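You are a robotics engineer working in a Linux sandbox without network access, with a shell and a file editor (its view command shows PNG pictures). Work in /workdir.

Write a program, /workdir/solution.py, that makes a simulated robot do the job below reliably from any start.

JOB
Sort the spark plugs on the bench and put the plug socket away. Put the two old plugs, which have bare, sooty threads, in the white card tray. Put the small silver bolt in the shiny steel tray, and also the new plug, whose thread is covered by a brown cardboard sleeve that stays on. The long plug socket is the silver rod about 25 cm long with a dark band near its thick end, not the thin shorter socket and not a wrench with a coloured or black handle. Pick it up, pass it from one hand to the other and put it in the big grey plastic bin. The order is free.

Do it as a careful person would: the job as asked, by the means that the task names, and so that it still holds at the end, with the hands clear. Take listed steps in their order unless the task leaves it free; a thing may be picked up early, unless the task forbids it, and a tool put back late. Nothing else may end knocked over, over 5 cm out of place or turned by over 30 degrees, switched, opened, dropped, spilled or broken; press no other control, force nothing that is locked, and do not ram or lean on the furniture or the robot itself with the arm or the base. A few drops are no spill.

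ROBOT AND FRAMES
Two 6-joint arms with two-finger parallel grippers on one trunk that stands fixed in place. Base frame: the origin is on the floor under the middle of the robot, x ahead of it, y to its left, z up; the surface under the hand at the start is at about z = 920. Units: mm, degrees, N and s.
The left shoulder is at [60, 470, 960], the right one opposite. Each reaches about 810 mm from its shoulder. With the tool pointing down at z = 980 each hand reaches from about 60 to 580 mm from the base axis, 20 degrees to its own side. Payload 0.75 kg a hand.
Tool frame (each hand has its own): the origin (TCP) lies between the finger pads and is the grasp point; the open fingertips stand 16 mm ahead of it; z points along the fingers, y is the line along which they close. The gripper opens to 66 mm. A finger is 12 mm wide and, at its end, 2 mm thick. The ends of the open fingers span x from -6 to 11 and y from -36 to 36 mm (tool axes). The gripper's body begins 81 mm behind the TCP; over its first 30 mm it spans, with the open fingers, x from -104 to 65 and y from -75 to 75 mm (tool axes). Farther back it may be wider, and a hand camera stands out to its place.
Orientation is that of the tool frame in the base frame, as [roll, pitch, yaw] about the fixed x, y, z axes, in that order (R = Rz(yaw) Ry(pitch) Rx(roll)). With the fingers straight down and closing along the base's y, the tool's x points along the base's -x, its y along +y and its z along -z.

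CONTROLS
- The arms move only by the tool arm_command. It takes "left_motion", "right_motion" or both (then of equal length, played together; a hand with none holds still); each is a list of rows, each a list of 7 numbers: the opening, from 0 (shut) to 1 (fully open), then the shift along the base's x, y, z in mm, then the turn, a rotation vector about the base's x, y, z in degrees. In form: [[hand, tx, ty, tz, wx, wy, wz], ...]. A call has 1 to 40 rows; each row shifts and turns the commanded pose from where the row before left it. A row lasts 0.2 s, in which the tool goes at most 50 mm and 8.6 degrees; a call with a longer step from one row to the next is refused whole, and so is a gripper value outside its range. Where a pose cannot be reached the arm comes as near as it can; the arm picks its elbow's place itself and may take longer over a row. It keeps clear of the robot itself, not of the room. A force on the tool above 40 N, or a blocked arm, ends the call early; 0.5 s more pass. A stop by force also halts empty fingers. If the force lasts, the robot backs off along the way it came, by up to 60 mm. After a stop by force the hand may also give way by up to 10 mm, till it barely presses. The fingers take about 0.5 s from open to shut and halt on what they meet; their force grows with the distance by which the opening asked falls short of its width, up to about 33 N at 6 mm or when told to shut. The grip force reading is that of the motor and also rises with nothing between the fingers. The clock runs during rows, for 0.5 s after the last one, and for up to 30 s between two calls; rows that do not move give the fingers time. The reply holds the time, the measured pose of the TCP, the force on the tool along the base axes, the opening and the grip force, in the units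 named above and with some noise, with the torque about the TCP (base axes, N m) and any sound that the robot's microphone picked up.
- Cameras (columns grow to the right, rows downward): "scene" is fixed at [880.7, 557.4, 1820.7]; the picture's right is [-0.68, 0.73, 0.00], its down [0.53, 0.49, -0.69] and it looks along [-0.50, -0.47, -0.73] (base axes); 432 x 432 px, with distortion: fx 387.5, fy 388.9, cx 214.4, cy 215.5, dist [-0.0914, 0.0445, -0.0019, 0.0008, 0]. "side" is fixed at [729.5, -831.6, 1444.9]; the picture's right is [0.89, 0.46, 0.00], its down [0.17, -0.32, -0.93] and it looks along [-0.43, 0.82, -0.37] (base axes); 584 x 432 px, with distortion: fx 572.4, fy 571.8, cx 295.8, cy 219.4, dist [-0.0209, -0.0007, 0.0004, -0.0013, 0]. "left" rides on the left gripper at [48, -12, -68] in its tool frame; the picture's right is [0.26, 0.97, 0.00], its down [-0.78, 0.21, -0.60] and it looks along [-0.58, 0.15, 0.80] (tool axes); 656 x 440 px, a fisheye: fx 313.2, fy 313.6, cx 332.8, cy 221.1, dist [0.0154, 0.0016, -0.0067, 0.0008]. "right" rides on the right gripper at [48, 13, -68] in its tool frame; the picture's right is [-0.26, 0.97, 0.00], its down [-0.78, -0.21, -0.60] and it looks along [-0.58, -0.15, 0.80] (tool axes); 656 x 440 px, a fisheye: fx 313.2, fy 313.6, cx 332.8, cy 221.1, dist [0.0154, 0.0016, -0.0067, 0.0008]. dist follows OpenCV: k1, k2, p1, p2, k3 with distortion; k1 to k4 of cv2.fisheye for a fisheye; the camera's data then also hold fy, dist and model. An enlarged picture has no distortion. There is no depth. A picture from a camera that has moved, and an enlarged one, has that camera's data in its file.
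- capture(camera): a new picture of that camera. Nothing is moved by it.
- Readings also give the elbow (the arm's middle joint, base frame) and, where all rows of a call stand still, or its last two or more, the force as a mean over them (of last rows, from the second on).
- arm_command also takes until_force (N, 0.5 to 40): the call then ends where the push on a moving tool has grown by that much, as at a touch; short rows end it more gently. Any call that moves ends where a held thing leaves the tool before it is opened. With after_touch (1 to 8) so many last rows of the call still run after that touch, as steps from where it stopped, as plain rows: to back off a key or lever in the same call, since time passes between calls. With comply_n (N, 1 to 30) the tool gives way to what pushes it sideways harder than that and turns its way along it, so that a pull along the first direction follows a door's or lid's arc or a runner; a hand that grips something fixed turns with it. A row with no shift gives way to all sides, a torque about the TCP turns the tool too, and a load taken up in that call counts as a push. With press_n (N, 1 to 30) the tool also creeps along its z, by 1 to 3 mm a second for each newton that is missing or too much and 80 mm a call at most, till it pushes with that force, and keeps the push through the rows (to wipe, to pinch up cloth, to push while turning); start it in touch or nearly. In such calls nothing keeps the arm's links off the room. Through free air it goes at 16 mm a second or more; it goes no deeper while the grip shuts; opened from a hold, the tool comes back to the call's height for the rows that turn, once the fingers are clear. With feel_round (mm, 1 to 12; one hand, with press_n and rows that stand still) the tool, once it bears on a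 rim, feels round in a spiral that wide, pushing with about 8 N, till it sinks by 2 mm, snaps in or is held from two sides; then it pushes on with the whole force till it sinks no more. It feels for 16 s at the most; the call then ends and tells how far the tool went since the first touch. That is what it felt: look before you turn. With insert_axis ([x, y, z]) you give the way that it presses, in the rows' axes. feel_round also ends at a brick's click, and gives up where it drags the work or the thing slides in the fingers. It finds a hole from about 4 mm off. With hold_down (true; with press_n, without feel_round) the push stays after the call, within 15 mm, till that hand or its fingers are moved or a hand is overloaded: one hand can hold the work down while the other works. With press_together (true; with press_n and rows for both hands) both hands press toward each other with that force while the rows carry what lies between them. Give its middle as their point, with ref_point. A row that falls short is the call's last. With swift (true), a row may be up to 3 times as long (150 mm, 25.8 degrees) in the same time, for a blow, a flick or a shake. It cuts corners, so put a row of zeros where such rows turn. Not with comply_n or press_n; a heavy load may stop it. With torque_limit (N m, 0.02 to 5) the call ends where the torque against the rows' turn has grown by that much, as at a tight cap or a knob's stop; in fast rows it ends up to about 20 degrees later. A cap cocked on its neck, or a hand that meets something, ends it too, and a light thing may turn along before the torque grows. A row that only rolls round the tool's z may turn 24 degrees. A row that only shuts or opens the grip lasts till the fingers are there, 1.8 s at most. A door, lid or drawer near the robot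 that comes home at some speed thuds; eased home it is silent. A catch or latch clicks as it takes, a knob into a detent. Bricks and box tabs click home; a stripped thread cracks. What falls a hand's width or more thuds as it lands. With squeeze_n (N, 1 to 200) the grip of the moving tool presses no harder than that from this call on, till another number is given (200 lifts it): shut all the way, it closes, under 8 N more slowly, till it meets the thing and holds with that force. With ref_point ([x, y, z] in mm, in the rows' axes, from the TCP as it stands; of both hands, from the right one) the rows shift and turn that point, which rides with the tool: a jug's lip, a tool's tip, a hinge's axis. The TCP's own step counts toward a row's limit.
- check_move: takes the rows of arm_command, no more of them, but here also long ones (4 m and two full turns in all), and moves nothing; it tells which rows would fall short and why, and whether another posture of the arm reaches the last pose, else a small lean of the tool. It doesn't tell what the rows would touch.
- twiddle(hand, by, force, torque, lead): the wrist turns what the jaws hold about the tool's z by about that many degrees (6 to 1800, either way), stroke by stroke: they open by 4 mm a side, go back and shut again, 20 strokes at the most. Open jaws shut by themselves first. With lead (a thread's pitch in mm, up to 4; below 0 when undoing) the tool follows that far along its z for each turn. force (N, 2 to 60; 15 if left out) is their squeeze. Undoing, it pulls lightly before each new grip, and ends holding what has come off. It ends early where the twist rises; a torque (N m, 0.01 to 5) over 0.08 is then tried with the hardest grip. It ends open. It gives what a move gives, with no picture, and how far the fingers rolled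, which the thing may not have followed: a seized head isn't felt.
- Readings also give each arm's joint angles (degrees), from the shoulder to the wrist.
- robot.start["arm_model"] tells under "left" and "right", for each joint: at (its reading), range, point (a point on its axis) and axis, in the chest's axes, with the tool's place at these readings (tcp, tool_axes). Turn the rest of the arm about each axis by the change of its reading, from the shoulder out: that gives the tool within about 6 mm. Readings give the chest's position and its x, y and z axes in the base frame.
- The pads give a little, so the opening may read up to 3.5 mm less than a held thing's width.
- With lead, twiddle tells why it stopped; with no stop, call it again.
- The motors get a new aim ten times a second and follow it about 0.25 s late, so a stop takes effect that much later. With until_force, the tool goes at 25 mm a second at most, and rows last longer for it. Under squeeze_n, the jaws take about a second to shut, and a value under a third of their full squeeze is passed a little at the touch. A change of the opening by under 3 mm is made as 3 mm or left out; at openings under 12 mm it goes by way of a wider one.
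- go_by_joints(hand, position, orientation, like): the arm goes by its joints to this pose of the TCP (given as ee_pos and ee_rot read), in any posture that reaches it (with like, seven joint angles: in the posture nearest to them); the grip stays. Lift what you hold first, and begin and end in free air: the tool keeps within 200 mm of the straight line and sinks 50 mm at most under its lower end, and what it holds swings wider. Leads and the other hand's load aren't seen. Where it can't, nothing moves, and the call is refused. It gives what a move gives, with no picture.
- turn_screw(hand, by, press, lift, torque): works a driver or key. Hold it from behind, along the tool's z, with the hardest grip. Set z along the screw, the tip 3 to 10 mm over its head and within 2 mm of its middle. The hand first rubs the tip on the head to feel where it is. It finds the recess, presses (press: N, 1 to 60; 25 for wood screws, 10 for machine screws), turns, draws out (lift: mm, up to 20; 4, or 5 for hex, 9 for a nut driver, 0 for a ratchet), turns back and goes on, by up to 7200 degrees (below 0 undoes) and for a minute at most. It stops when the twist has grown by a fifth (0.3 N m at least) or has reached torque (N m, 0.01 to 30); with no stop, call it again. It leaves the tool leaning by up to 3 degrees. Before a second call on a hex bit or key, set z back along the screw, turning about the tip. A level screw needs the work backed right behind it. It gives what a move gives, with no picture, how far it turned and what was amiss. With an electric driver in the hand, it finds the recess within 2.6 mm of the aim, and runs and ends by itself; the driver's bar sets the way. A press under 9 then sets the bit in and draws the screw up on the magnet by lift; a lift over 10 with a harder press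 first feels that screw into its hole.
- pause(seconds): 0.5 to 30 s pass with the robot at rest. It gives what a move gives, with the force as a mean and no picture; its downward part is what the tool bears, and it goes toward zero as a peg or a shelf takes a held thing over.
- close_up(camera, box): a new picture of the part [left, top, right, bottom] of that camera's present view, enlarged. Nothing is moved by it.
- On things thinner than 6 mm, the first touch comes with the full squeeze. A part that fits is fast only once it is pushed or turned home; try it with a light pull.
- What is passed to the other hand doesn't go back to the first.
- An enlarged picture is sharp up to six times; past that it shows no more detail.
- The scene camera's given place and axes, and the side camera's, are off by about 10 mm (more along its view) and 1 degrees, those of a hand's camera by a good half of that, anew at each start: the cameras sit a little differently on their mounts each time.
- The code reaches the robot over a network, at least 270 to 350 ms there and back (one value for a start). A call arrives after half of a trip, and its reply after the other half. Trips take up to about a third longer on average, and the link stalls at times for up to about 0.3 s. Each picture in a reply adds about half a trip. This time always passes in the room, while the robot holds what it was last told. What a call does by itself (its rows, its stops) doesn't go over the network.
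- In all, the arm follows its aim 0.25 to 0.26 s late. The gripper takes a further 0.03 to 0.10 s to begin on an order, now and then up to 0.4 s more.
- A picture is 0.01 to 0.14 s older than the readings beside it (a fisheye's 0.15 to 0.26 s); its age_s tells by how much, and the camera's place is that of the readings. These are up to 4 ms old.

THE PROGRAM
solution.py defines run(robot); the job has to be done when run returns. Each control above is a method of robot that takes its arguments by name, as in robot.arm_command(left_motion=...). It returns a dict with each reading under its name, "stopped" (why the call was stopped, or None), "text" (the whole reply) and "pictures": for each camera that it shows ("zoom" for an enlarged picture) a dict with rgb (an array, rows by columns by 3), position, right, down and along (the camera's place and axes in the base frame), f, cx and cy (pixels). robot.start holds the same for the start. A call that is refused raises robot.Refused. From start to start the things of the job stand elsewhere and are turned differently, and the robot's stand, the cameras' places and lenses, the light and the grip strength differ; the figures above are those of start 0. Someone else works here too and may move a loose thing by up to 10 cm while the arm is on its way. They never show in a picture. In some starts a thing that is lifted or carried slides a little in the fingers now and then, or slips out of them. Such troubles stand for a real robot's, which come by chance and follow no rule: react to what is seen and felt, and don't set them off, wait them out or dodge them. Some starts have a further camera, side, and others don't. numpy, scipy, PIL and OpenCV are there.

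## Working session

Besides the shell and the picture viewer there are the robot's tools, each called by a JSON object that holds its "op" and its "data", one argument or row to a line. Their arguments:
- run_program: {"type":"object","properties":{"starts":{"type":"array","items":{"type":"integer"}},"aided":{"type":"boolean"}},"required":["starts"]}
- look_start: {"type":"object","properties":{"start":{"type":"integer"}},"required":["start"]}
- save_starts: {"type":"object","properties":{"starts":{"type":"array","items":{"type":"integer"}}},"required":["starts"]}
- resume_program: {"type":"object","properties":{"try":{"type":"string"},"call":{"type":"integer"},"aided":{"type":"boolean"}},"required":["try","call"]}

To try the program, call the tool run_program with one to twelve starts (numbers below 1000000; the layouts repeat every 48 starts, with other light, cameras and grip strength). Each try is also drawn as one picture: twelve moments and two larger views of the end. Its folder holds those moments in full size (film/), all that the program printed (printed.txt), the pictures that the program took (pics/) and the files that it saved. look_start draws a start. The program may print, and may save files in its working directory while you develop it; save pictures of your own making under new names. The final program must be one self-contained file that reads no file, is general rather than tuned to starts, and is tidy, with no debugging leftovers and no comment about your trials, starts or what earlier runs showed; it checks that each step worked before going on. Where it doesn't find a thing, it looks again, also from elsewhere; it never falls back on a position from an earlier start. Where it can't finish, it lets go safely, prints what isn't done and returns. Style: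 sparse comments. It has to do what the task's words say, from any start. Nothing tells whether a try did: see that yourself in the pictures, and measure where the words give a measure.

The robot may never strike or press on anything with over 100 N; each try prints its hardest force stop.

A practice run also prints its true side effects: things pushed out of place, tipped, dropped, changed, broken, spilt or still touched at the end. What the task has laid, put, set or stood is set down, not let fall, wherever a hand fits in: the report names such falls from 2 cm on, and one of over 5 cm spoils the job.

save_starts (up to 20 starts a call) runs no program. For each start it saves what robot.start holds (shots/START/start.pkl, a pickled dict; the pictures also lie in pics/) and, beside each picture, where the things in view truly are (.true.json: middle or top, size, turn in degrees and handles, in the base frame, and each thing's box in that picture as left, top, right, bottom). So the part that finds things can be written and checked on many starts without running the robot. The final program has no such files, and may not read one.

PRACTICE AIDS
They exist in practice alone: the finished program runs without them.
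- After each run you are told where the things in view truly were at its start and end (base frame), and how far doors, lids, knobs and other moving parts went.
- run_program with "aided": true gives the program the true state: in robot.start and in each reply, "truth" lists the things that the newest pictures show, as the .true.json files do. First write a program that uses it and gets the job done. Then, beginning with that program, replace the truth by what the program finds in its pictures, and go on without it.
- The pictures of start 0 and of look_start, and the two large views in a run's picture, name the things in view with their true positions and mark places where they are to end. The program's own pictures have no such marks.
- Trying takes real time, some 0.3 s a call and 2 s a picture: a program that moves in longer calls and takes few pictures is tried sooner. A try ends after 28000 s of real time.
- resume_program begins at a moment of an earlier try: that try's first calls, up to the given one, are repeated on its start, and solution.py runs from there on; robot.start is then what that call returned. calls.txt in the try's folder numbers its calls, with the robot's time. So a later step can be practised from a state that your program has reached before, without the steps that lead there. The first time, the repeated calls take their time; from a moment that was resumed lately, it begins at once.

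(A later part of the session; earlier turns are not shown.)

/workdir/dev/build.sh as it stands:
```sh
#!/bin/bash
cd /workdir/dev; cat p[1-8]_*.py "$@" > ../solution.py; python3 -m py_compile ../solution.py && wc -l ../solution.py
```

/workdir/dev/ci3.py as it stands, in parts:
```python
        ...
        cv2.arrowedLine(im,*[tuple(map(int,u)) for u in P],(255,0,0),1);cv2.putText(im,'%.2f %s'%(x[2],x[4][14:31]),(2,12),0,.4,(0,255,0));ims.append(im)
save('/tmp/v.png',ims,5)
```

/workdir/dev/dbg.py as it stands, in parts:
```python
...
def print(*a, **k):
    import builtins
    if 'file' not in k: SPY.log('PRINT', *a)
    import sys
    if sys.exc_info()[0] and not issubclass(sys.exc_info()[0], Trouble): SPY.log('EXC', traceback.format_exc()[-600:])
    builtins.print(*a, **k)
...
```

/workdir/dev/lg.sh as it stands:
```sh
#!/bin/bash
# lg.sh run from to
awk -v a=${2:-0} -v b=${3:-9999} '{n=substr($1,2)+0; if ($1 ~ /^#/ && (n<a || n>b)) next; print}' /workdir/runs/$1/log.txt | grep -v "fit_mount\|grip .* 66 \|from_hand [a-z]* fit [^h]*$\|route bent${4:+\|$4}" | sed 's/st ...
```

{"op": "run_program", "data": {
  "starts": [306759,125968,57046,109617,350305,100109,104463,1875],
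  "aided": true
}}

```text
start 306759: the program ran to its end; ended at 379 s after 193 calls; force stops 0; side effects: none; picture: runs/035_start306759/film.png
truly, at the start (base frame, mm): old number 1 spark plug middle [465.0, 1.0, 927.0], turned -90.0 degrees; white card tray middle [609.0, 19.0, 935.0], turned 73.0 degrees; old number 2 spark plug middle [485.0, -69.0, 927.0], turned -90.0 degrees; coil bolt middle [515.0, 84.0, 925.0], turned -90.0 degrees; steel parts tray middle [645.0, 289.0, 932.0], turned -89.0 degrees; new spark plug middle [465.0, 152.0, 927.0], turned -87.0 degrees; long spark plug socket middle [529.0, 325.0, 929.0], turned 0.0 degrees; parts bin middle [522.0, -282.0, 982.0], turned 93.0 degrees; cardboard plug sleeve middle [497.0, 151.0, 929.0], turned -87.0 degrees
truly, at the end (base frame, mm): old number 1 spark plug middle [620.0, 29.0, 931.0], turned 167.0 degrees; white card tray middle [601.0, 21.0, 935.0], turned 73.0 degrees; old number 2 spark plug middle [589.0, 9.0, 931.0], turned -18.0 degrees; coil bolt middle [636.0, 290.0, 929.0], turned 64.0 degrees; steel parts tray middle [642.0, 289.0, 932.0], turned -89.0 degrees; new spark plug middle [661.0, 296.0, 931.0], turned -174.0 degrees; long spark plug socket middle [532.0, -264.0, 967.0], turned 179.0 degrees; parts bin middle [522.0, -282.0, 982.0], turned 93.0 degrees
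truly, parts that move: end flap turns from 0 (shut) to 170 (open) degrees: 100 at the start, 100 to 100 on the way, 100 at the end; end flap turns from 0 (shut) to 170 (open) degrees: 100 at the start, 100 to 100 on the way, 100 at the end; end flap turns from 0 (shut) to 170 (open) degrees: 130 at the start, 130 to 130 on the way, 130 at the end; blue ratchet reverse lever turns from -25 (shut) to 25 (open) degrees: 25 at the start, 25 to 25 on the way, 25 at the end
Setback: the right arm was stopped (out of reach).
Done: the plugs and the bolt are in their trays, and the plug socket is in the bin.

start 125968: the program ran to its end; ended at 319 s after 163 calls; force stops 0; side effects: none; picture: runs/035_start125968/film.png
truly, at the start (base frame, mm): old number 1 spark plug middle [315.0, 101.0, 927.0], turned -90.0 degrees; white card tray middle [481.0, 158.0, 935.0], turned -7.0 degrees; old number 2 spark plug middle [335.0, 31.0, 927.0], turned -90.0 degrees; coil bolt middle [365.0, 184.0, 925.0], turned -90.0 degrees; steel parts tray middle [474.0, 401.0, 932.0], turned -85.0 degrees; new spark plug middle [315.0, 252.0, 927.0], turned -87.0 degrees; long spark plug socket middle [379.0, 425.0, 929.0], turned 0.0 degrees; parts bin middle [346.0, -191.0, 982.0], turned 66.0 degrees; cardboard plug sleeve middle [347.0, 251.0, 929.0], turned -87.0 degrees; number 2 plug box middle [560.0, -470.0, 932.0], turned 80.0 degrees; end flap middle [571.0, -408.0, 947.0], turned to 100.0 degrees (shut 0.0, open 170.0); end flap middle [619.0, -403.0, 953.0], turned to 130.0 degrees (shut 0.0, open 170.0); cardboard plug sleeve middle [564.0, -304.0, 927.0], turned -150.0 degrees; cardboard plug sleeve middle [523.0, -230.0, 927.0], turned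 -80.0 degrees; number 1 plug box middle [640.0, -460.0, 932.0], turned 110.0 degrees; red screwdriver middle [635.0, 415.0, 933.0], turned -31.0 degrees
truly, at the end (base frame, mm): old number 1 spark plug middle [481.0, 144.0, 931.0], turned 86.0 degrees; white card tray middle [481.0, 159.0, 935.0], turned -7.0 degrees; old number 2 spark plug middle [484.0, 178.0, 931.0], turned -93.0 degrees; coil bolt middle [485.0, 404.0, 929.0], turned 109.0 degrees; steel parts tray middle [474.0, 401.0, 932.0], turned -85.0 degrees; new spark plug middle [460.0, 398.0, 931.0], turned 13.0 degrees; long spark plug socket middle [357.0, -198.0, 968.0], turned -141.0 degrees; parts bin middle [346.0, -191.0, 982.0], turned 66.0 degrees; cardboard plug sleeve middle [455.0, 430.0, 933.0], turned 13.0 degrees; number 2 plug box middle [560.0, -470.0, 932.0], turned 80.0 degrees; end flap middle [571.0, -408.0, 947.0], turned to 100.0 degrees (shut 0.0, open 170.0); cardboard plug sleeve middle [564.0, -304.0, 927.0], turned -150.0 degrees
truly, parts that move: end flap turns from 0 (shut) to 170 (open) degrees: 100 at the start, 100 to 100 on the way, 100 at the end; end flap turns from 0 (shut) to 170 (open) degrees: 130 at the start, 130 to 130 on the way, 130 at the end; end flap turns from 0 (shut) to 170 (open) degrees: 100 at the start, 100 to 100 on the way, 100 at the end
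Done: the plugs and the bolt are in their trays, and the plug socket is in the bin.

start 57046: the program ran to its end; ended at 332 s after 177 calls; force stops 0; side effects: none; picture: runs/035_start57046/film.png
truly, at the start (base frame, mm): old number 1 spark plug middle [465.0, 1.0, 927.0], turned -90.0 degrees; white card tray middle [650.0, -21.0, 935.0], turned 175.0 degrees; old number 2 spark plug middle [485.0, -69.0, 927.0], turned -90.0 degrees; coil bolt middle [515.0, 84.0, 925.0], turned -90.0 degrees; steel parts tray middle [635.0, 254.0, 932.0], turned -175.0 degrees; new spark plug middle [465.0, 152.0, 927.0], turned -87.0 degrees; long spark plug socket middle [529.0, 325.0, 929.0], turned 0.0 degrees; parts bin middle [506.0, -258.0, 982.0], turned 175.0 degrees; cardboard plug sleeve middle [497.0, 151.0, 929.0], turned -87.0 degrees
truly, at the end (base frame, mm): old number 1 spark plug middle [639.0, -31.0, 931.0], turned -86.0 degrees; white card tray middle [650.0, -21.0, 935.0], turned 175.0 degrees; old number 2 spark plug middle [639.0, -11.0, 931.0], turned 93.0 degrees; coil bolt middle [636.0, 269.0, 929.0], turned -130.0 degrees; steel parts tray middle [637.0, 256.0, 932.0], turned -175.0 degrees; new spark plug middle [632.0, 243.0, 931.0], turned -79.0 degrees; long spark plug socket middle [497.0, -242.0, 967.0], turned 172.0 degrees; parts bin middle [506.0, -258.0, 982.0], turned 175.0 degrees
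truly, parts that move: end flap turns from 0 (shut) to 170 (open) degrees: 100 at the start, 100 to 100 on the way, 100 at the end; end flap turns from 0 (shut) to 170 (open) degrees: 100 at the start, 100 to 100 on the way, 100 at the end; end flap turns from 0 (shut) to 170 (open) degrees: 130 at the start, 130 to 130 on the way, 130 at the end
Done: the plugs and the bolt are in their trays, and the plug socket is in the bin.

start 109617: the program ran to its end; ended at 363 s after 182 calls; force stops 0; side effects: none; picture: runs/035_start109617/film.png
truly, at the start (base frame, mm): old number 1 spark plug middle [315.0, 101.0, 927.0], turned -90.0 degrees; white card tray middle [473.0, 114.0, 935.0], turned -174.0 degrees; old number 2 spark plug middle [335.0, 31.0, 927.0], turned -90.0 degrees; coil bolt middle [365.0, 184.0, 925.0], turned -90.0 degrees; steel parts tray middle [495.0, 292.0, 932.0], turned -84.0 degrees; new spark plug middle [315.0, 252.0, 927.0], turned -87.0 degrees; long spark plug socket middle [379.0, 425.0, 929.0], turned 0.0 degrees; parts bin middle [369.0, -144.0, 982.0], turned 88.0 degrees; cardboard plug sleeve middle [347.0, 251.0, 929.0], turned -87.0 degrees; number 2 plug box middle [560.0, -470.0, 932.0], turned 80.0 degrees; end flap middle [571.0, -408.0, 947.0], turned to 100.0 degrees (shut 0.0, open 170.0); end flap middle [619.0, -403.0, 953.0], turned to 130.0 degrees (shut 0.0, open 170.0); cardboard plug sleeve middle [564.0, -304.0, 927.0], turned -150.0 degrees; cardboard plug sleeve middle [523.0, -230.0, 927.0], turned -80.0 degrees; number 1 plug box middle [640.0, -460.0, 932.0], turned 110.0 degrees; red screwdriver middle [635.0, 415.0, 933.0], turned -31.0 degrees
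truly, at the end (base frame, mm): old number 1 spark plug middle [474.0, 131.0, 931.0], turned -79.0 degrees; white card tray middle [473.0, 117.0, 935.0], turned -174.0 degrees; old number 2 spark plug middle [471.0, 104.0, 931.0], turned -80.0 degrees; coil bolt middle [474.0, 295.0, 929.0], turned 64.0 degrees; steel parts tray middle [493.0, 294.0, 932.0], turned -84.0 degrees; new spark plug middle [506.0, 294.0, 931.0], turned 10.0 degrees; long spark plug socket middle [383.0, -142.0, 969.0], turned 100.0 degrees; parts bin middle [369.0, -144.0, 982.0], turned 88.0 degrees; cardboard plug sleeve middle [503.0, 326.0, 933.0], turned 10.0 degrees; number 2 plug box middle [560.0, -470.0, 932.0], turned 80.0 degrees; end flap middle [571.0, -408.0, 947.0], turned to 100.0 degrees (shut 0.0, open 170.0); cardboard plug sleeve middle [564.0, -304.0, 927.0], turned -150.0 degrees
truly, parts that move: end flap turns from 0 (shut) to 170 (open) degrees: 100 at the start, 100 to 100 on the way, 100 at the end; end flap turns from 0 (shut) to 170 (open) degrees: 130 at the start, 130 to 130 on the way, 130 at the end; end flap turns from 0 (shut) to 170 (open) degrees: 100 at the start, 100 to 100 on the way, 100 at the end; end flap turns from 0 (shut) to 170 (open) degrees: 0 at the start, 0 to 0 on the way, 0 at the end; blue ratchet reverse lever turns from -25 (shut) to 25 (open) degrees: 25 at the start, 25 to 25 on the way, 25 at the end
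Done: the plugs and the bolt are in their trays, and the plug socket is in the bin.

start 350305: the program ran to its end; ended at 333 s after 165 calls; force stops 0; side effects: none; picture: runs/035_start350305/film.png
truly, at the start (base frame, mm): old number 1 spark plug middle [365.0, 101.0, 927.0], turned -90.0 degrees; white card tray middle [504.0, 68.0, 935.0], turned 92.0 degrees; old number 2 spark plug middle [385.0, 31.0, 927.0], turned -90.0 degrees; coil bolt middle [415.0, 184.0, 925.0], turned -90.0 degrees; steel parts tray middle [545.0, 344.0, 932.0], turned 71.0 degrees; new spark plug middle [365.0, 252.0, 927.0], turned -87.0 degrees; long spark plug socket middle [429.0, 425.0, 929.0], turned 0.0 degrees; parts bin middle [389.0, -165.0, 982.0], turned -157.0 degrees; cardboard plug sleeve middle [397.0, 251.0, 929.0], turned -87.0 degrees; number 2 plug box middle [610.0, -470.0, 932.0], turned 80.0 degrees; end flap middle [621.0, -408.0, 947.0], turned to 100.0 degrees (shut 0.0, open 170.0); cardboard plug sleeve middle [614.0, -304.0, 927.0], turned -150.0 degrees; end flap middle [669.0, -403.0, 953.0], turned to 130.0 degrees (shut 0.0, open 170.0); cardboard plug sleeve middle [573.0, -230.0, 927.0], turned -80.0 degrees
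truly, at the end (base frame, mm): old number 1 spark plug middle [487.0, 71.0, 931.0], turned 21.0 degrees; white card tray middle [500.0, 69.0, 935.0], turned 92.0 degrees; old number 2 spark plug middle [520.0, 73.0, 931.0], turned -172.0 degrees; coil bolt middle [558.0, 342.0, 929.0], turned -35.0 degrees; steel parts tray middle [544.0, 344.0, 932.0], turned 71.0 degrees; new spark plug middle [531.0, 346.0, 931.0], turned 167.0 degrees; long spark plug socket middle [384.0, -145.0, 969.0], turned -67.0 degrees; parts bin middle [389.0, -165.0, 982.0], turned -157.0 degrees; cardboard plug sleeve middle [521.0, 316.0, 933.0], turned 167.0 degrees; number 2 plug box middle [610.0, -470.0, 932.0], turned 80.0 degrees
truly, parts that move: end flap turns from 0 (shut) to 170 (open) degrees: 100 at the start, 100 to 100 on the way, 100 at the end; end flap turns from 0 (shut) to 170 (open) degrees: 130 at the start, 130 to 130 on the way, 130 at the end; end flap turns from 0 (shut) to 170 (open) degrees: 100 at the start, 100 to 100 on the way, 100 at the end; end flap turns from 0 (shut) to 170 (open) degrees: 0 at the start, 0 to 0 on the way, 0 at the end
Done: the plugs and the bolt are in their trays, and the plug socket is in the bin.

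start 100109: the program ran to its end; ended at 317 s after 172 calls; force stops 0; side effects: none; picture: runs/035_start100109/film.png
truly, at the start (base frame, mm): old number 1 spark plug middle [365.0, 101.0, 927.0], turned -90.0 degrees; white card tray middle [542.0, 121.0, 935.0], turned 169.0 degrees; old number 2 spark plug middle [385.0, 31.0, 927.0], turned -90.0 degrees; coil bolt middle [415.0, 184.0, 925.0], turned -90.0 degrees; steel parts tray middle [561.0, 362.0, 932.0], turned 92.0 degrees; new spark plug middle [365.0, 252.0, 927.0], turned -87.0 degrees; long spark plug socket middle [429.0, 425.0, 929.0], turned 0.0 degrees; parts bin middle [415.0, -135.0, 982.0], turned 83.0 degrees; cardboard plug sleeve middle [397.0, 251.0, 929.0], turned -87.0 degrees; number 2 plug box middle [610.0, -470.0, 932.0], turned 80.0 degrees; end flap middle [621.0, -408.0, 947.0], turned to 100.0 degrees (shut 0.0, open 170.0); cardboard plug sleeve middle [614.0, -304.0, 927.0], turned -150.0 degrees; end flap middle [669.0, -403.0, 953.0], turned to 130.0 degrees (shut 0.0, open 170.0); cardboard plug sleeve middle [573.0, -230.0, 927.0], turned -80.0 degrees
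truly, at the end (base frame, mm): old number 1 spark plug middle [542.0, 138.0, 931.0], turned 93.0 degrees; white card tray middle [542.0, 122.0, 935.0], turned 169.0 degrees; old number 2 spark plug middle [533.0, 111.0, 931.0], turned -96.0 degrees; coil bolt middle [569.0, 361.0, 929.0], turned -91.0 degrees; steel parts tray middle [559.0, 362.0, 932.0], turned 92.0 degrees; new spark plug middle [544.0, 362.0, 931.0], turned -174.0 degrees; long spark plug socket middle [426.0, -144.0, 967.0], turned 168.0 degrees; parts bin middle [415.0, -135.0, 982.0], turned 83.0 degrees; cardboard plug sleeve middle [545.0, 330.0, 933.0], turned -174.0 degrees; number 2 plug box middle [610.0, -470.0, 932.0], turned 80.0 degrees
truly, parts that move: end flap turns from 0 (shut) to 170 (open) degrees: 100 at the start, 100 to 100 on the way, 100 at the end; end flap turns from 0 (shut) to 170 (open) degrees: 130 at the start, 130 to 130 on the way, 130 at the end; end flap turns from 0 (shut) to 170 (open) degrees: 100 at the start, 100 to 100 on the way, 100 at the end; end flap turns from 0 (shut) to 170 (open) degrees: 0 at the start, 0 to 0 on the way, 0 at the end; blue ratchet reverse lever turns from -25 (shut) to 25 (open) degrees: 25 at the start, 25 to 25 on the way, 25 at the end
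Done: the plugs and the bolt are in their trays, and the plug socket is in the bin.

start 104463: the program ran to its end; ended at 326 s after 175 calls; force stops 0; side effects: none; picture: runs/035_start104463/film.png
truly, at the start (base frame, mm): old number 1 spark plug middle [365.0, 101.0, 927.0], turned -90.0 degrees; white card tray middle [504.0, 70.0, 935.0], turned -94.0 degrees; old number 2 spark plug middle [385.0, 31.0, 927.0], turned -90.0 degrees; coil bolt middle [415.0, 184.0, 925.0], turned -90.0 degrees; steel parts tray middle [513.0, 304.0, 932.0], turned 92.0 degrees; new spark plug middle [365.0, 252.0, 927.0], turned -87.0 degrees; long spark plug socket middle [429.0, 425.0, 929.0], turned 0.0 degrees; parts bin middle [384.0, -215.0, 982.0], turned 34.0 degrees; cardboard plug sleeve middle [397.0, 251.0, 929.0], turned -87.0 degrees; number 2 plug box middle [610.0, -470.0, 932.0], turned 80.0 degrees; end flap middle [621.0, -408.0, 947.0], turned to 100.0 degrees (shut 0.0, open 170.0); cardboard plug sleeve middle [614.0, -304.0, 927.0], turned -150.0 degrees; end flap middle [669.0, -403.0, 953.0], turned to 130.0 degrees (shut 0.0, open 170.0); cardboard plug sleeve middle [573.0, -230.0, 927.0], turned -80.0 degrees
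truly, at the end (base frame, mm): old number 1 spark plug middle [523.0, 77.0, 931.0], turned -179.0 degrees; white card tray middle [504.0, 70.0, 935.0], turned -94.0 degrees; old number 2 spark plug middle [499.0, 78.0, 931.0], turned 179.0 degrees; coil bolt middle [499.0, 306.0, 929.0], turned -78.0 degrees; steel parts tray middle [510.0, 306.0, 932.0], turned 92.0 degrees; new spark plug middle [527.0, 306.0, 931.0], turned -175.0 degrees; long spark plug socket middle [391.0, -228.0, 968.0], turned 60.0 degrees; parts bin middle [384.0, -215.0, 982.0], turned 34.0 degrees; cardboard plug sleeve middle [527.0, 275.0, 933.0], turned -175.0 degrees; number 2 plug box middle [610.0, -470.0, 932.0], turned 80.0 degrees
truly, parts that move: end flap turns from 0 (shut) to 170 (open) degrees: 100 at the start, 100 to 100 on the way, 100 at the end; end flap turns from 0 (shut) to 170 (open) degrees: 130 at the start, 130 to 130 on the way, 130 at the end; blue ratchet reverse lever turns from -25 (shut) to 25 (open) degrees: 25 at the start, 25 to 25 on the way, 25 at the end
Done: the plugs and the bolt are in their trays, and the plug socket is in the bin.

start 1875: the program ran to its end; ended at 347 s after 180 calls; force stops 0; side effects: none; picture: runs/035_start1875/film.png
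truly, at the start (base frame, mm): old number 1 spark plug middle [365.0, 101.0, 927.0], turned -90.0 degrees; white card tray middle [533.0, 136.0, 935.0], turned -1.0 degrees; old number 2 spark plug middle [385.0, 31.0, 927.0], turned -90.0 degrees; coil bolt middle [415.0, 184.0, 925.0], turned -90.0 degrees; steel parts tray middle [537.0, 307.0, 932.0], turned 97.0 degrees; new spark plug middle [365.0, 252.0, 927.0], turned -87.0 degrees; long spark plug socket middle [429.0, 425.0, 929.0], turned 0.0 degrees; parts bin middle [494.0, -100.0, 982.0], turned -84.0 degrees; cardboard plug sleeve middle [397.0, 251.0, 929.0], turned -87.0 degrees; number 2 plug box middle [610.0, -470.0, 932.0], turned 80.0 degrees; end flap middle [621.0, -408.0, 947.0], turned to 100.0 degrees (shut 0.0, open 170.0); cardboard plug sleeve middle [614.0, -304.0, 927.0], turned -150.0 degrees; end flap middle [669.0, -403.0, 953.0], turned to 130.0 degrees (shut 0.0, open 170.0); cardboard plug sleeve middle [573.0, -230.0, 927.0], turned -80.0 degrees
truly, at the end (base frame, mm): old number 1 spark plug middle [539.0, 155.0, 931.0], turned 95.0 degrees; white card tray middle [532.0, 140.0, 935.0], turned -1.0 degrees; old number 2 spark plug middle [531.0, 125.0, 931.0], turned -87.0 degrees; coil bolt middle [555.0, 312.0, 929.0], turned 19.0 degrees; steel parts tray middle [539.0, 309.0, 932.0], turned 97.0 degrees; new spark plug middle [525.0, 307.0, 931.0], turned -167.0 degrees; long spark plug socket middle [481.0, -102.0, 967.0], turned -83.0 degrees; parts bin middle [494.0, -100.0, 982.0], turned -84.0 degrees; cardboard plug sleeve middle [529.0, 276.0, 933.0], turned -167.0 degrees; number 2 plug box middle [610.0, -470.0, 932.0], turned 80.0 degrees
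truly, parts that move: end flap turns from 0 (shut) to 170 (open) degrees: 100 at the start, 100 to 100 on the way, 100 at the end; end flap turns from 0 (shut) to 170 (open) degrees: 130 at the start, 130 to 130 on the way, 130 at the end; end flap turns from 0 (shut) to 170 (open) degrees: 0 at the start, 0 to 0 on the way, 0 at the end
Done: the plugs and the bolt are in their trays, and the plug socket is in the bin.
```

```bash
cd /workdir/dev; wc -l ../solution.py; grep -n '!!' ../runs/035_start306759/log.txt | cut -c1-330; n=$(grep -m1 '!!' ../runs/035_start306759/log.txt | sed 's/^#\([0-9]*\).*/\1/'); ./lg.sh 035_start306759 $((n-9)) $((n+26)) 'face_bin\|search' | cut -c1-170; tail -n +1 ../runs/035_start306759/force.txt | awk -v n=$n '$1>=n-4 && $1<=n+2'
```

```text
1964 ../solution.py
87:#136 266s !! ["right hand out of reach, approached as far as the arm can: row 1 (row 1: the arm can't take that pose from this posture; short by "] elbows 91.7 52.4
#127 251s locate white tray[605 22 74] err[-4 3] 0.91 shown 0.86 moved 2 
#129 256s approach right white tray cost 14.3 [-15 14 -19 -5 -19 5] miss [-0.3 -0.4 0.8]
#129 256s check_hold right w 14.2 held err[2 -4 -2] slope 71/112 
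#135 263s touch_down -4.7 
#135 263s grip right 25 pad [591.4 19.3 940.5]
#136 266s !! ["right hand out of reach, approached as far as the arm can: row 1 (row 1: the arm can't take that pose from this posture; short by "] elbows 91.7 52.4
#136 266s truth moved white card tray [607.0, 18.0, 935.0] [603.0, 21.0, 935.0] 72.0 tilt 0 hands [246.1, 474.6, 1194.8] [589.8, 7.5, 958.1]
#136 266s truth moved old number 2 spark plug [587.0, 7.0, 940.0] [590.0, 9.0, 931.0] -18.0 tilt 93 hands [246.1, 474.6, 1194.8] [589.8, 7.5, 958.1]
#136 266s PRINT Setback: the right arm was stopped (out of reach).
#140 273s reset right [-0.6 -0.4 -19.5] was [-0.2 0.1 -19 ] time: 272.9 left_ee_pos: [245.7, 474.8, 1194.7] left_ee_rot:
#140 273s route heights [99 143 166 170 190 200 216 231 243 254 262 269 271] 
#152 280s locate white tray[599 24 73] err[-2 3] 0.92 shown 1.00 moved 7 
#155 294s locate plug socket[525 327 90] err[-4 2] 0.85 shown 0.91 moved 3 
#158 297s locate plug socket[523 322 89] err[-6 -3] 0.80 shown 0.92 moved 5 
#159 300s approach left plug socket cost 1.9 [-25 0 0 0] miss [-0.9 -1.3 -0.6]
132 right 39.7 46.6 0.0 50.6 17.2 30.4 -25.0 -2.1 -2.9 1.9
133 right 39.7 46.4 0.0 52.5 17.5 29.6 -24.8 22.0 16.5 13.3
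134 right 39.7 46.7 0.0 52.0 17.2 29.5 -26.0 -19.2 -15.7 1.8
135 right 39.7 46.6 0.0 52.2 17.0 29.9 -24.5 22.5 16.9 11.0
136 right 39.7 46.5 0.0 52.4 17.3 29.3 -24.7 6.4 6.3 2.4
138 right 39.7 43.5 0.0 51.2 16.3 32.2 -24.3 1.1 -0.3 -9.0
```

```bash
cd /workdir/dev; ./build.sh; md5sum ../solution.py; grep -c 'truth\|pickle\|dev only' ../solution.py; tail -8 ../solution.py; cp ../solution.py final1.py
```

```text
1867 ../solution.py
1b4d8c42f6dca99c6b6f69ca5260886a  ../solution.py
0


def run(robot):
    job = Job(robot)
    try:
        job.work()
    finally:
        job.finish()
```

{"op": "run_program", "data": {
  "starts": [40,41,42,43,44,45,46,47],
  "aided": false
}}

```text
start 40: the program ran to its end; ended at 299 s after 168 calls; force stops 0; side effects: none; picture: runs/036_start40/film.png
truly, at the start (base frame, mm): old number 1 spark plug middle [365.0, 101.0, 927.0], turned -90.0 degrees; white card tray middle [535.0, 154.0, 935.0], turned -100.0 degrees; old number 2 spark plug middle [385.0, 31.0, 927.0], turned -90.0 degrees; coil bolt middle [415.0, 184.0, 925.0], turned -90.0 degrees; steel parts tray middle [536.0, 337.0, 932.0], turned -180.0 degrees; new spark plug middle [365.0, 252.0, 927.0], turned -87.0 degrees; long spark plug socket middle [429.0, 425.0, 929.0], turned 0.0 degrees; parts bin middle [383.0, -179.0, 982.0], turned -161.0 degrees; cardboard plug sleeve middle [397.0, 251.0, 929.0], turned -87.0 degrees; number 2 plug box middle [610.0, -470.0, 932.0], turned 80.0 degrees; end flap middle [621.0, -408.0, 947.0], turned to 100.0 degrees (shut 0.0, open 170.0); cardboard plug sleeve middle [614.0, -304.0, 927.0], turned -150.0 degrees; end flap middle [669.0, -403.0, 953.0], turned to 130.0 degrees (shut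 0.0, open 170.0); cardboard plug sleeve middle [573.0, -230.0, 927.0], turned -80.0 degrees
truly, at the end (base frame, mm): old number 1 spark plug middle [548.0, 150.0, 931.0], turned -6.0 degrees; white card tray middle [529.0, 156.0, 935.0], turned -100.0 degrees; old number 2 spark plug middle [525.0, 161.0, 931.0], turned 175.0 degrees; coil bolt middle [531.0, 360.0, 929.0], turned 103.0 degrees; steel parts tray middle [534.0, 342.0, 932.0], turned -180.0 degrees; new spark plug middle [534.0, 330.0, 931.0], turned -85.0 degrees; long spark plug socket middle [370.0, -159.0, 970.0], turned -132.0 degrees; parts bin middle [383.0, -179.0, 982.0], turned -161.0 degrees; cardboard plug sleeve middle [566.0, 330.0, 933.0], turned -85.0 degrees; number 2 plug box middle [610.0, -470.0, 932.0], turned 80.0 degrees
truly, parts that move: end flap turns from 0 (shut) to 170 (open) degrees: 100 at the start, 100 to 100 on the way, 100 at the end; end flap turns from 0 (shut) to 170 (open) degrees: 130 at the start, 130 to 130 on the way, 130 at the end; end flap turns from 0 (shut) to 170 (open) degrees: 100 at the start, 100 to 100 on the way, 100 at the end; end flap turns from 0 (shut) to 170 (open) degrees: 0 at the start, 0 to 0 on the way, 0 at the end
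Done: the plugs and the bolt are in their trays, and the plug socket is in the bin.

start 41: the program ran to its end; ended at 339 s after 167 calls; force stops 0; side effects: none; picture: runs/036_start41/film.png
truly, at the start (base frame, mm): old number 1 spark plug middle [365.0, 1.0, 927.0], turned -90.0 degrees; white card tray middle [556.0, 5.0, 935.0], turned 0.0 degrees; old number 2 spark plug middle [385.0, -69.0, 927.0], turned -90.0 degrees; coil bolt middle [415.0, 84.0, 925.0], turned -90.0 degrees; steel parts tray middle [530.0, 311.0, 932.0], turned -75.0 degrees; new spark plug middle [365.0, 152.0, 927.0], turned -87.0 degrees; long spark plug socket middle [429.0, 325.0, 929.0], turned 0.0 degrees; parts bin middle [416.0, -253.0, 982.0], turned 92.0 degrees; cardboard plug sleeve middle [573.0, -330.0, 927.0], turned -80.0 degrees; end flap middle [621.0, -508.0, 947.0], turned to 100.0 degrees (shut 0.0, open 170.0); cardboard plug sleeve middle [614.0, -404.0, 927.0], turned -150.0 degrees; number 2 plug box middle [610.0, -570.0, 932.0], turned 80.0 degrees; cardboard plug sleeve middle [397.0, 151.0, 929.0], turned -87.0 degrees; end flap middle [669.0, -503.0, 953.0], turned to 130.0 degrees (shut 0.0, open 170.0); funnel middle [660.0, 650.0, 982.0], turned -50.0 degrees
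truly, at the end (base frame, mm): old number 1 spark plug middle [547.0, -7.0, 931.0], turned -98.0 degrees; white card tray middle [556.0, 5.0, 935.0], turned 0.0 degrees; old number 2 spark plug middle [550.0, 22.0, 931.0], turned -89.0 degrees; coil bolt middle [536.0, 316.0, 929.0], turned -15.0 degrees; steel parts tray middle [527.0, 312.0, 932.0], turned -75.0 degrees; new spark plug middle [510.0, 305.0, 931.0], turned 20.0 degrees; long spark plug socket middle [433.0, -251.0, 968.0], turned -180.0 degrees; parts bin middle [416.0, -253.0, 982.0], turned 92.0 degrees; cardboard plug sleeve middle [502.0, 335.0, 933.0], turned 20.0 degrees; cardboard plug sleeve middle [573.0, -330.0, 927.0], turned -80.0 degrees
truly, parts that move: end flap turns from 0 (shut) to 170 (open) degrees: 100 at the start, 100 to 100 on the way, 100 at the end; end flap turns from 0 (shut) to 170 (open) degrees: 130 at the start, 130 to 130 on the way, 130 at the end; end flap turns from 0 (shut) to 170 (open) degrees: 100 at the start, 100 to 100 on the way, 100 at the end; blue ratchet reverse lever turns from -25 (shut) to 25 (open) degrees: 25 at the start, 25 to 25 on the way, 25 at the end
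Done: the plugs and the bolt are in their trays, and the plug socket is in the bin.

start 42: the program ran to its end; ended at 311 s after 172 calls; force stops 0; side effects: none; picture: runs/036_start42/film.png
truly, at the start (base frame, mm): old number 1 spark plug middle [415.0, 151.0, 927.0], turned -90.0 degrees; white card tray middle [577.0, 191.0, 935.0], turned 25.0 degrees; old number 2 spark plug middle [435.0, 81.0, 927.0], turned -90.0 degrees; coil bolt middle [465.0, 234.0, 925.0], turned -90.0 degrees; steel parts tray middle [579.0, 396.0, 932.0], turned 92.0 degrees; new spark plug middle [415.0, 302.0, 927.0], turned -87.0 degrees; long spark plug socket middle [479.0, 475.0, 929.0], turned 0.0 degrees; parts bin middle [452.0, -193.0, 982.0], turned -116.0 degrees; cardboard plug sleeve middle [447.0, 301.0, 929.0], turned -87.0 degrees; number 2 plug box middle [660.0, -420.0, 932.0], turned 80.0 degrees; end flap middle [671.0, -358.0, 947.0], turned to 100.0 degrees (shut 0.0, open 170.0)
truly, at the end (base frame, mm): old number 1 spark plug middle [564.0, 206.0, 931.0], turned -47.0 degrees; white card tray middle [575.0, 195.0, 935.0], turned 25.0 degrees; old number 2 spark plug middle [579.0, 180.0, 931.0], turned -59.0 degrees; coil bolt middle [592.0, 397.0, 929.0], turned -82.0 degrees; steel parts tray middle [576.0, 394.0, 932.0], turned 91.0 degrees; new spark plug middle [565.0, 398.0, 931.0], turned -172.0 degrees; long spark plug socket middle [434.0, -189.0, 968.0], turned -115.0 degrees; parts bin middle [452.0, -193.0, 982.0], turned -116.0 degrees; cardboard plug sleeve middle [567.0, 367.0, 933.0], turned -172.0 degrees
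truly, parts that move: end flap turns from 0 (shut) to 170 (open) degrees: 100 at the start, 100 to 100 on the way, 100 at the end; end flap turns from 0 (shut) to 170 (open) degrees: 100 at the start, 100 to 100 on the way, 100 at the end; end flap turns from 0 (shut) to 170 (open) degrees: 130 at the start, 130 to 130 on the way, 130 at the end
Done: the plugs and the bolt are in their trays, and the plug socket is in the bin.

start 43: the program ran to its end; ended at 362 s after 177 calls; force stops 0; side effects: none; picture: runs/036_start43/film.png
truly, at the start (base frame, mm): old number 1 spark plug middle [465.0, 1.0, 927.0], turned -90.0 degrees; white card tray middle [656.0, 27.0, 935.0], turned -39.0 degrees; old number 2 spark plug middle [485.0, -69.0, 927.0], turned -90.0 degrees; coil bolt middle [515.0, 84.0, 925.0], turned -90.0 degrees; steel parts tray middle [646.0, 198.0, 932.0], turned 95.0 degrees; new spark plug middle [465.0, 152.0, 927.0], turned -87.0 degrees; long spark plug socket middle [529.0, 325.0, 929.0], turned 0.0 degrees; parts bin middle [507.0, -267.0, 982.0], turned 28.0 degrees; cardboard plug sleeve middle [497.0, 151.0, 929.0], turned -87.0 degrees
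truly, at the end (base frame, mm): old number 1 spark plug middle [649.0, 36.0, 931.0], turned -122.0 degrees; white card tray middle [652.0, 29.0, 935.0], turned -39.0 degrees; old number 2 spark plug middle [631.0, 26.0, 931.0], turned -121.0 degrees; coil bolt middle [636.0, 201.0, 929.0], turned 25.0 degrees; steel parts tray middle [643.0, 198.0, 932.0], turned 95.0 degrees; new spark plug middle [670.0, 209.0, 931.0], turned -168.0 degrees; long spark plug socket middle [513.0, -282.0, 967.0], turned 30.0 degrees; parts bin middle [507.0, -267.0, 982.0], turned 28.0 degrees
truly, parts that move: end flap turns from 0 (shut) to 170 (open) degrees: 100 at the start, 100 to 100 on the way, 100 at the end; end flap turns from 0 (shut) to 170 (open) degrees: 100 at the start, 100 to 100 on the way, 100 at the end; end flap turns from 0 (shut) to 170 (open) degrees: 130 at the start, 130 to 130 on the way, 130 at the end
Done: the plugs and the bolt are in their trays, and the plug socket is in the bin.

start 44: the program ran to its end; ended at 324 s after 187 calls; force stops 1, the hardest at 40 N; side effects: none; picture: runs/036_start44/film.png
truly, at the start (base frame, mm): old number 1 spark plug middle [465.0, 101.0, 927.0], turned -90.0 degrees; white card tray middle [623.0, 148.0, 935.0], turned 47.0 degrees; old number 2 spark plug middle [485.0, 31.0, 927.0], turned -90.0 degrees; coil bolt middle [515.0, 184.0, 925.0], turned -90.0 degrees; steel parts tray middle [625.0, 331.0, 932.0], turned 88.0 degrees; new spark plug middle [465.0, 252.0, 927.0], turned -87.0 degrees; long spark plug socket middle [529.0, 425.0, 929.0], turned 0.0 degrees; parts bin middle [499.0, -189.0, 982.0], turned -67.0 degrees; cardboard plug sleeve middle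 [497.0, 251.0, 929.0], turned -87.0 degrees
truly, at the end (base frame, mm): old number 1 spark plug middle [624.0, 135.0, 931.0], turned -42.0 degrees; white card tray middle [623.0, 148.0, 935.0], turned 47.0 degrees; old number 2 spark plug middle [637.0, 123.0, 931.0], turned -39.0 degrees; coil bolt middle [609.0, 335.0, 929.0], turned -142.0 degrees; steel parts tray middle [624.0, 333.0, 932.0], turned 87.0 degrees; new spark plug middle [640.0, 328.0, 931.0], turned 2.0 degrees; long spark plug socket middle [484.0, -201.0, 968.0], turned -66.0 degrees; parts bin middle [499.0, -189.0, 982.0], turned -67.0 degrees
truly, parts that move: end flap turns from 0 (shut) to 170 (open) degrees: 100 at the start, 100 to 100 on the way, 100 at the end; end flap turns from 0 (shut) to 170 (open) degrees: 130 at the start, 130 to 130 on the way, 130 at the end; end flap turns from 0 (shut) to 170 (open) degrees: 0 at the start, 0 to 0 on the way, 0 at the end
Setback: the right arm was stopped (stopped in row 5 (right hand): the force on the tool passed its limit at 40 N (the readings are from after the stop); the commanded pose is now the measured one).
Done: the plugs and the bolt are in their trays, and the plug socket is in the bin.

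start 45: the program ran to its end; ended at 402 s after 217 calls; force stops 0; side effects: none; picture: runs/036_start45/film.png
truly, at the start (base frame, mm): old number 1 spark plug middle [315.0, 151.0, 927.0], turned -90.0 degrees; white card tray middle [496.0, 114.0, 935.0], turned 148.0 degrees; old number 2 spark plug middle [335.0, 81.0, 927.0], turned -90.0 degrees; coil bolt middle [365.0, 234.0, 925.0], turned -90.0 degrees; steel parts tray middle [498.0, 378.0, 932.0], turned 78.0 degrees; new spark plug middle [315.0, 302.0, 927.0], turned -87.0 degrees; long spark plug socket middle [379.0, 475.0, 929.0], turned 0.0 degrees; parts bin middle [306.0, -75.0, 982.0], turned -176.0 degrees; cardboard plug sleeve middle [347.0, 301.0, 929.0], turned -87.0 degrees; number 2 plug box middle [560.0, -420.0, 932.0], turned 80.0 degrees; end flap middle [571.0, -358.0, 947.0], turned to 100.0 degrees (shut 0.0, open 170.0); end flap middle [619.0, -353.0, 953.0], turned to 130.0 degrees (shut 0.0, open 170.0); cardboard plug sleeve middle [564.0, -254.0, 927.0], turned -150.0 degrees; blue rag middle [595.0, -635.0, 926.0], its own corners [[523.0, -777.0, 923.0], [528.0, -776.0, 929.0], [530.0, -495.0, 929.0], [526.0, -496.0, 923.0]], 53% lying open; number 1 plug box middle [640.0, -410.0, 932.0], turned 110.0 degrees; cardboard plug sleeve middle [523.0, -180.0, 927.0], turned -80.0 degrees
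truly, at the end (base frame, mm): old number 1 spark plug middle [492.0, 102.0, 931.0], turned 62.0 degrees; white card tray middle [497.0, 116.0, 935.0], turned 148.0 degrees; old number 2 spark plug middle [507.0, 127.0, 931.0], turned 60.0 degrees; coil bolt middle [508.0, 376.0, 929.0], turned -160.0 degrees; steel parts tray middle [495.0, 378.0, 932.0], turned 79.0 degrees; new spark plug middle [483.0, 391.0, 931.0], turned 7.0 degrees; long spark plug socket middle [317.0, -49.0, 969.0], turned -175.0 degrees; parts bin middle [306.0, -75.0, 982.0], turned -177.0 degrees; cardboard plug sleeve middle [489.0, 360.0, 933.0], turned 7.0 degrees; number 2 plug box middle [560.0, -420.0, 932.0], turned 80.0 degrees; end flap middle [571.0, -358.0, 947.0], turned to 100.0 degrees (shut 0.0, open 170.0)
truly, parts that move: end flap turns from 0 (shut) to 170 (open) degrees: 100 at the start, 100 to 100 on the way, 100 at the end; end flap turns from 0 (shut) to 170 (open) degrees: 130 at the start, 130 to 130 on the way, 130 at the end; end flap turns from 0 (shut) to 170 (open) degrees: 100 at the start, 100 to 100 on the way, 100 at the end; end flap turns from 0 (shut) to 170 (open) degrees: 0 at the start, 0 to 0 on the way, 0 at the end
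Setback: the left arm was stopped (stopped in row 3 (left hand): the held thing left the tool; the commanded pose is now the measured one).
Setback: the left arm was stopped (stopped in row 3 (left hand): the held thing left the tool; the commanded pose is now the measured one).
Done: the plugs and the bolt are in their trays, and the plug socket is in the bin.

start 46: the program ran to its end; ended at 373 s after 183 calls; force stops 0; side effects: none; picture: runs/036_start46/film.png
truly, at the start (base frame, mm): old number 1 spark plug middle [415.0, -49.0, 927.0], turned -90.0 degrees; white card tray middle [605.0, -3.0, 935.0], turned -93.0 degrees; old number 2 spark plug middle [435.0, -119.0, 927.0], turned -90.0 degrees; coil bolt middle [465.0, 34.0, 925.0], turned -90.0 degrees; steel parts tray middle [577.0, 208.0, 932.0], turned 83.0 degrees; new spark plug middle [415.0, 102.0, 927.0], turned -87.0 degrees; long spark plug socket middle [479.0, 275.0, 929.0], turned 0.0 degrees; parts bin middle [457.0, -311.0, 982.0], turned -40.0 degrees; cardboard plug sleeve middle [623.0, -380.0, 927.0], turned -80.0 degrees; cardboard plug sleeve middle [664.0, -454.0, 927.0], turned -150.0 degrees; end flap middle [671.0, -558.0, 947.0], turned to 100.0 degrees (shut 0.0, open 170.0)
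truly, at the end (base frame, mm): old number 1 spark plug middle [606.0, -18.0, 931.0], turned -3.0 degrees; white card tray middle [601.0, -3.0, 935.0], turned -94.0 degrees; old number 2 spark plug middle [585.0, -12.0, 931.0], turned -4.0 degrees; coil bolt middle [591.0, 204.0, 929.0], turned 114.0 degrees; steel parts tray middle [575.0, 208.0, 932.0], turned 83.0 degrees; new spark plug middle [560.0, 215.0, 931.0], turned 176.0 degrees; long spark plug socket middle [442.0, -319.0, 968.0], turned 48.0 degrees; parts bin middle [457.0, -311.0, 982.0], turned -40.0 degrees
truly, parts that move: end flap turns from 0 (shut) to 170 (open) degrees: 100 at the start, 100 to 100 on the way, 100 at the end; end flap turns from 0 (shut) to 170 (open) degrees: 100 at the start, 100 to 100 on the way, 100 at the end; end flap turns from 0 (shut) to 170 (open) degrees: 130 at the start, 130 to 130 on the way, 130 at the end
Done: the plugs and the bolt are in their trays, and the plug socket is in the bin.

start 47: the program ran to its end; ended at 323 s after 162 calls; force stops 1, the hardest at 40 N; side effects: none; picture: runs/036_start47/film.png
truly, at the start (base frame, mm): old number 1 spark plug middle [315.0, 101.0, 927.0], turned -90.0 degrees; white card tray middle [471.0, 82.0, 935.0], turned 177.0 degrees; old number 2 spark plug middle [335.0, 31.0, 927.0], turned -90.0 degrees; coil bolt middle [365.0, 184.0, 925.0], turned -90.0 degrees; steel parts tray middle [490.0, 320.0, 932.0], turned -90.0 degrees; new spark plug middle [315.0, 252.0, 927.0], turned -87.0 degrees; long spark plug socket middle [379.0, 425.0, 929.0], turned 0.0 degrees; parts bin middle [340.0, -175.0, 982.0], turned 172.0 degrees; cardboard plug sleeve middle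 [347.0, 251.0, 929.0], turned -87.0 degrees; number 2 plug box middle [560.0, -470.0, 932.0], turned 80.0 degrees; end flap middle [571.0, -408.0, 947.0], turned to 100.0 degrees (shut 0.0, open 170.0); end flap middle [619.0, -403.0, 953.0], turned to 130.0 degrees (shut 0.0, open 170.0); cardboard plug sleeve middle [564.0, -304.0, 927.0], turned -150.0 degrees; cardboard plug sleeve middle [523.0, -230.0, 927.0], turned -80.0 degrees; number 1 plug box middle [640.0, -460.0, 932.0], turned 110.0 degrees; red screwdriver middle [635.0, 415.0, 933.0], turned -31.0 degrees
truly, at the end (base frame, mm): old number 1 spark plug middle [469.0, 70.0, 931.0], turned 88.0 degrees; white card tray middle [470.0, 85.0, 935.0], turned 177.0 degrees; old number 2 spark plug middle [469.0, 103.0, 931.0], turned -100.0 degrees; coil bolt middle [501.0, 323.0, 929.0], turned 95.0 degrees; steel parts tray middle [484.0, 323.0, 932.0], turned -90.0 degrees; new spark plug middle [472.0, 322.0, 931.0], turned -178.0 degrees; long spark plug socket middle [348.0, -152.0, 969.0], turned -97.0 degrees; parts bin middle [340.0, -175.0, 982.0], turned 171.0 degrees; cardboard plug sleeve middle [470.0, 291.0, 933.0], turned -178.0 degrees; number 2 plug box middle [560.0, -470.0, 932.0], turned 80.0 degrees; end flap middle [571.0, -408.0, 947.0], turned to 100.0 degrees (shut 0.0, open 170.0); cardboard plug sleeve middle [564.0, -304.0, 927.0], turned -150.0 degrees; end flap middle [619.0, -403.0, 953.0], turned to 130.0 degrees (shut 0.0, open 170.0); cardboard plug sleeve middle [523.0, -230.0, 927.0], turned -80.0 degrees
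truly, parts that move: end flap turns from 0 (shut) to 170 (open) degrees: 100 at the start, 100 to 100 on the way, 100 at the end; end flap turns from 0 (shut) to 170 (open) degrees: 130 at the start, 130 to 130 on the way, 130 at the end; end flap turns from 0 (shut) to 170 (open) degrees: 100 at the start, 100 to 100 on the way, 100 at the end; end flap turns from 0 (shut) to 170 (open) degrees: 0 at the start, 0 to 0 on the way, 0 at the end
Done: the plugs and the bolt are in their trays, and the plug socket is in the bin.
```

```bash
cd /workdir/dev; ls ../runs/036_start44 | head; cat > endchk.py <<'E'
import numpy as np
E={40:[(548,150),(525,161),(529,156,-100),(531,360),(534,330),(534,342,-180),(370,-159),(383,-179,-161)],
41:[(547,-7),(550,22),(556,5,0),(536,316),(510,305),(527,312,-75),(433,-251),(416,-253,92)],
42:[(564,206),(579,180),(575,195,25),(592,397),(565,398),(576,394,91),(434,-189),(452,-193,-116)],
43:[(649,36),(631,26),(652,29,-39),(636,201),(670,209),(643,198,95),(513,-282),(507,-267,28)],
44:[(624,135),(637,123),(623,148,47),(609,335),(640,328),(624,333,87),(484,-201),(499,-189,-67)],
45:[(492,102),(507,127),(497,116,148),(508,376),(483,391),(495,378,79),(317,-49),(306,-75,-177)],
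46:[(606,-18),(585,-12),(601,-3,-94),(591,204),(560,215),(575,208,83),(442,-319),(457,-311,-40)],
47:[(469,70),(469,103),(470,85,177),(501,323),(472,322),(484,323,-90),(348,-152),(340,-175,171)]}
def loc(p,c,o=0):
    a=np.radians(c[2]+o);d=np.subtract(p,c[:2]);return tuple(int(round(v)) for v in (d@[np.cos(a),np.sin(a)],d@[-np.sin(a),np.cos(a)]))
for s,e in E.items(): print(s,'white(±70,±45)',loc(e[0],e[2]),loc(e[1],e[2]),'steel(±75,±55)',loc(e[3],e[5]),loc(e[4],e[5]),'bin(±117,±75)',loc(e[6],e[7],-90))
E
python3 endchk.py; python3 - <<'E'
import cv2,numpy as np
ims=[]
for s in range(40,48):
    im=cv2.imread(f'/workdir/runs/036_start{s}/film.png');h=im.shape[0]
    a=im[600:,100:540].copy();cv2.putText(a,str(s),(4,22),0,.8,(255,255,255),2);ims.append(a)
cv2.imwrite('/tmp/v.png',np.vstack([np.hstack(ims[:4]),np.hstack(ims[4:])]))
E
ls ../runs/036_start44/film
```

```text
calls.txt
film
film.png
pics
printed.txt
solution.py
40 white(±70,±45) (3, 20) (-4, -5) steel(±75,±55) (3, -18) (0, 12) bin(±117,±75) (23, 6)
41 white(±70,±45) (-9, -12) (-6, 17) steel(±75,±55) (-2, 10) (2, -18) bin(±117,±75) (17, 1)
42 white(±70,±45) (-5, 15) (-3, -15) steel(±75,±55) (3, -16) (4, 11) bin(±117,±75) (18, 4)
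43 white(±70,±45) (-7, 4) (-14, -16) steel(±75,±55) (4, 7) (9, -28) bin(±117,±75) (16, -2)
44 white(±70,±45) (-9, -10) (-9, -27) steel(±75,±55) (1, 15) (-4, -16) bin(±117,±75) (18, 5)
45 white(±70,±45) (-3, 15) (-3, -15) steel(±75,±55) (1, -13) (10, 14) bin(±117,±75) (25, -12)
46 white(±70,±45) (15, 6) (10, -15) steel(±75,±55) (-2, -16) (5, 16) bin(±117,±75) (16, -6)
47 white(±70,±45) (0, 15) (2, -18) steel(±75,±55) (0, 17) (1, -12) bin(±117,±75) (24, -4)
00_0s.png
01_18s.png
02_49s.png
03_68s.png
04_87s.png
05_110s.png
06_144s.png
07_173s.png
08_203s.png
09_240s.png
10_284s.png
11_324s.png
```

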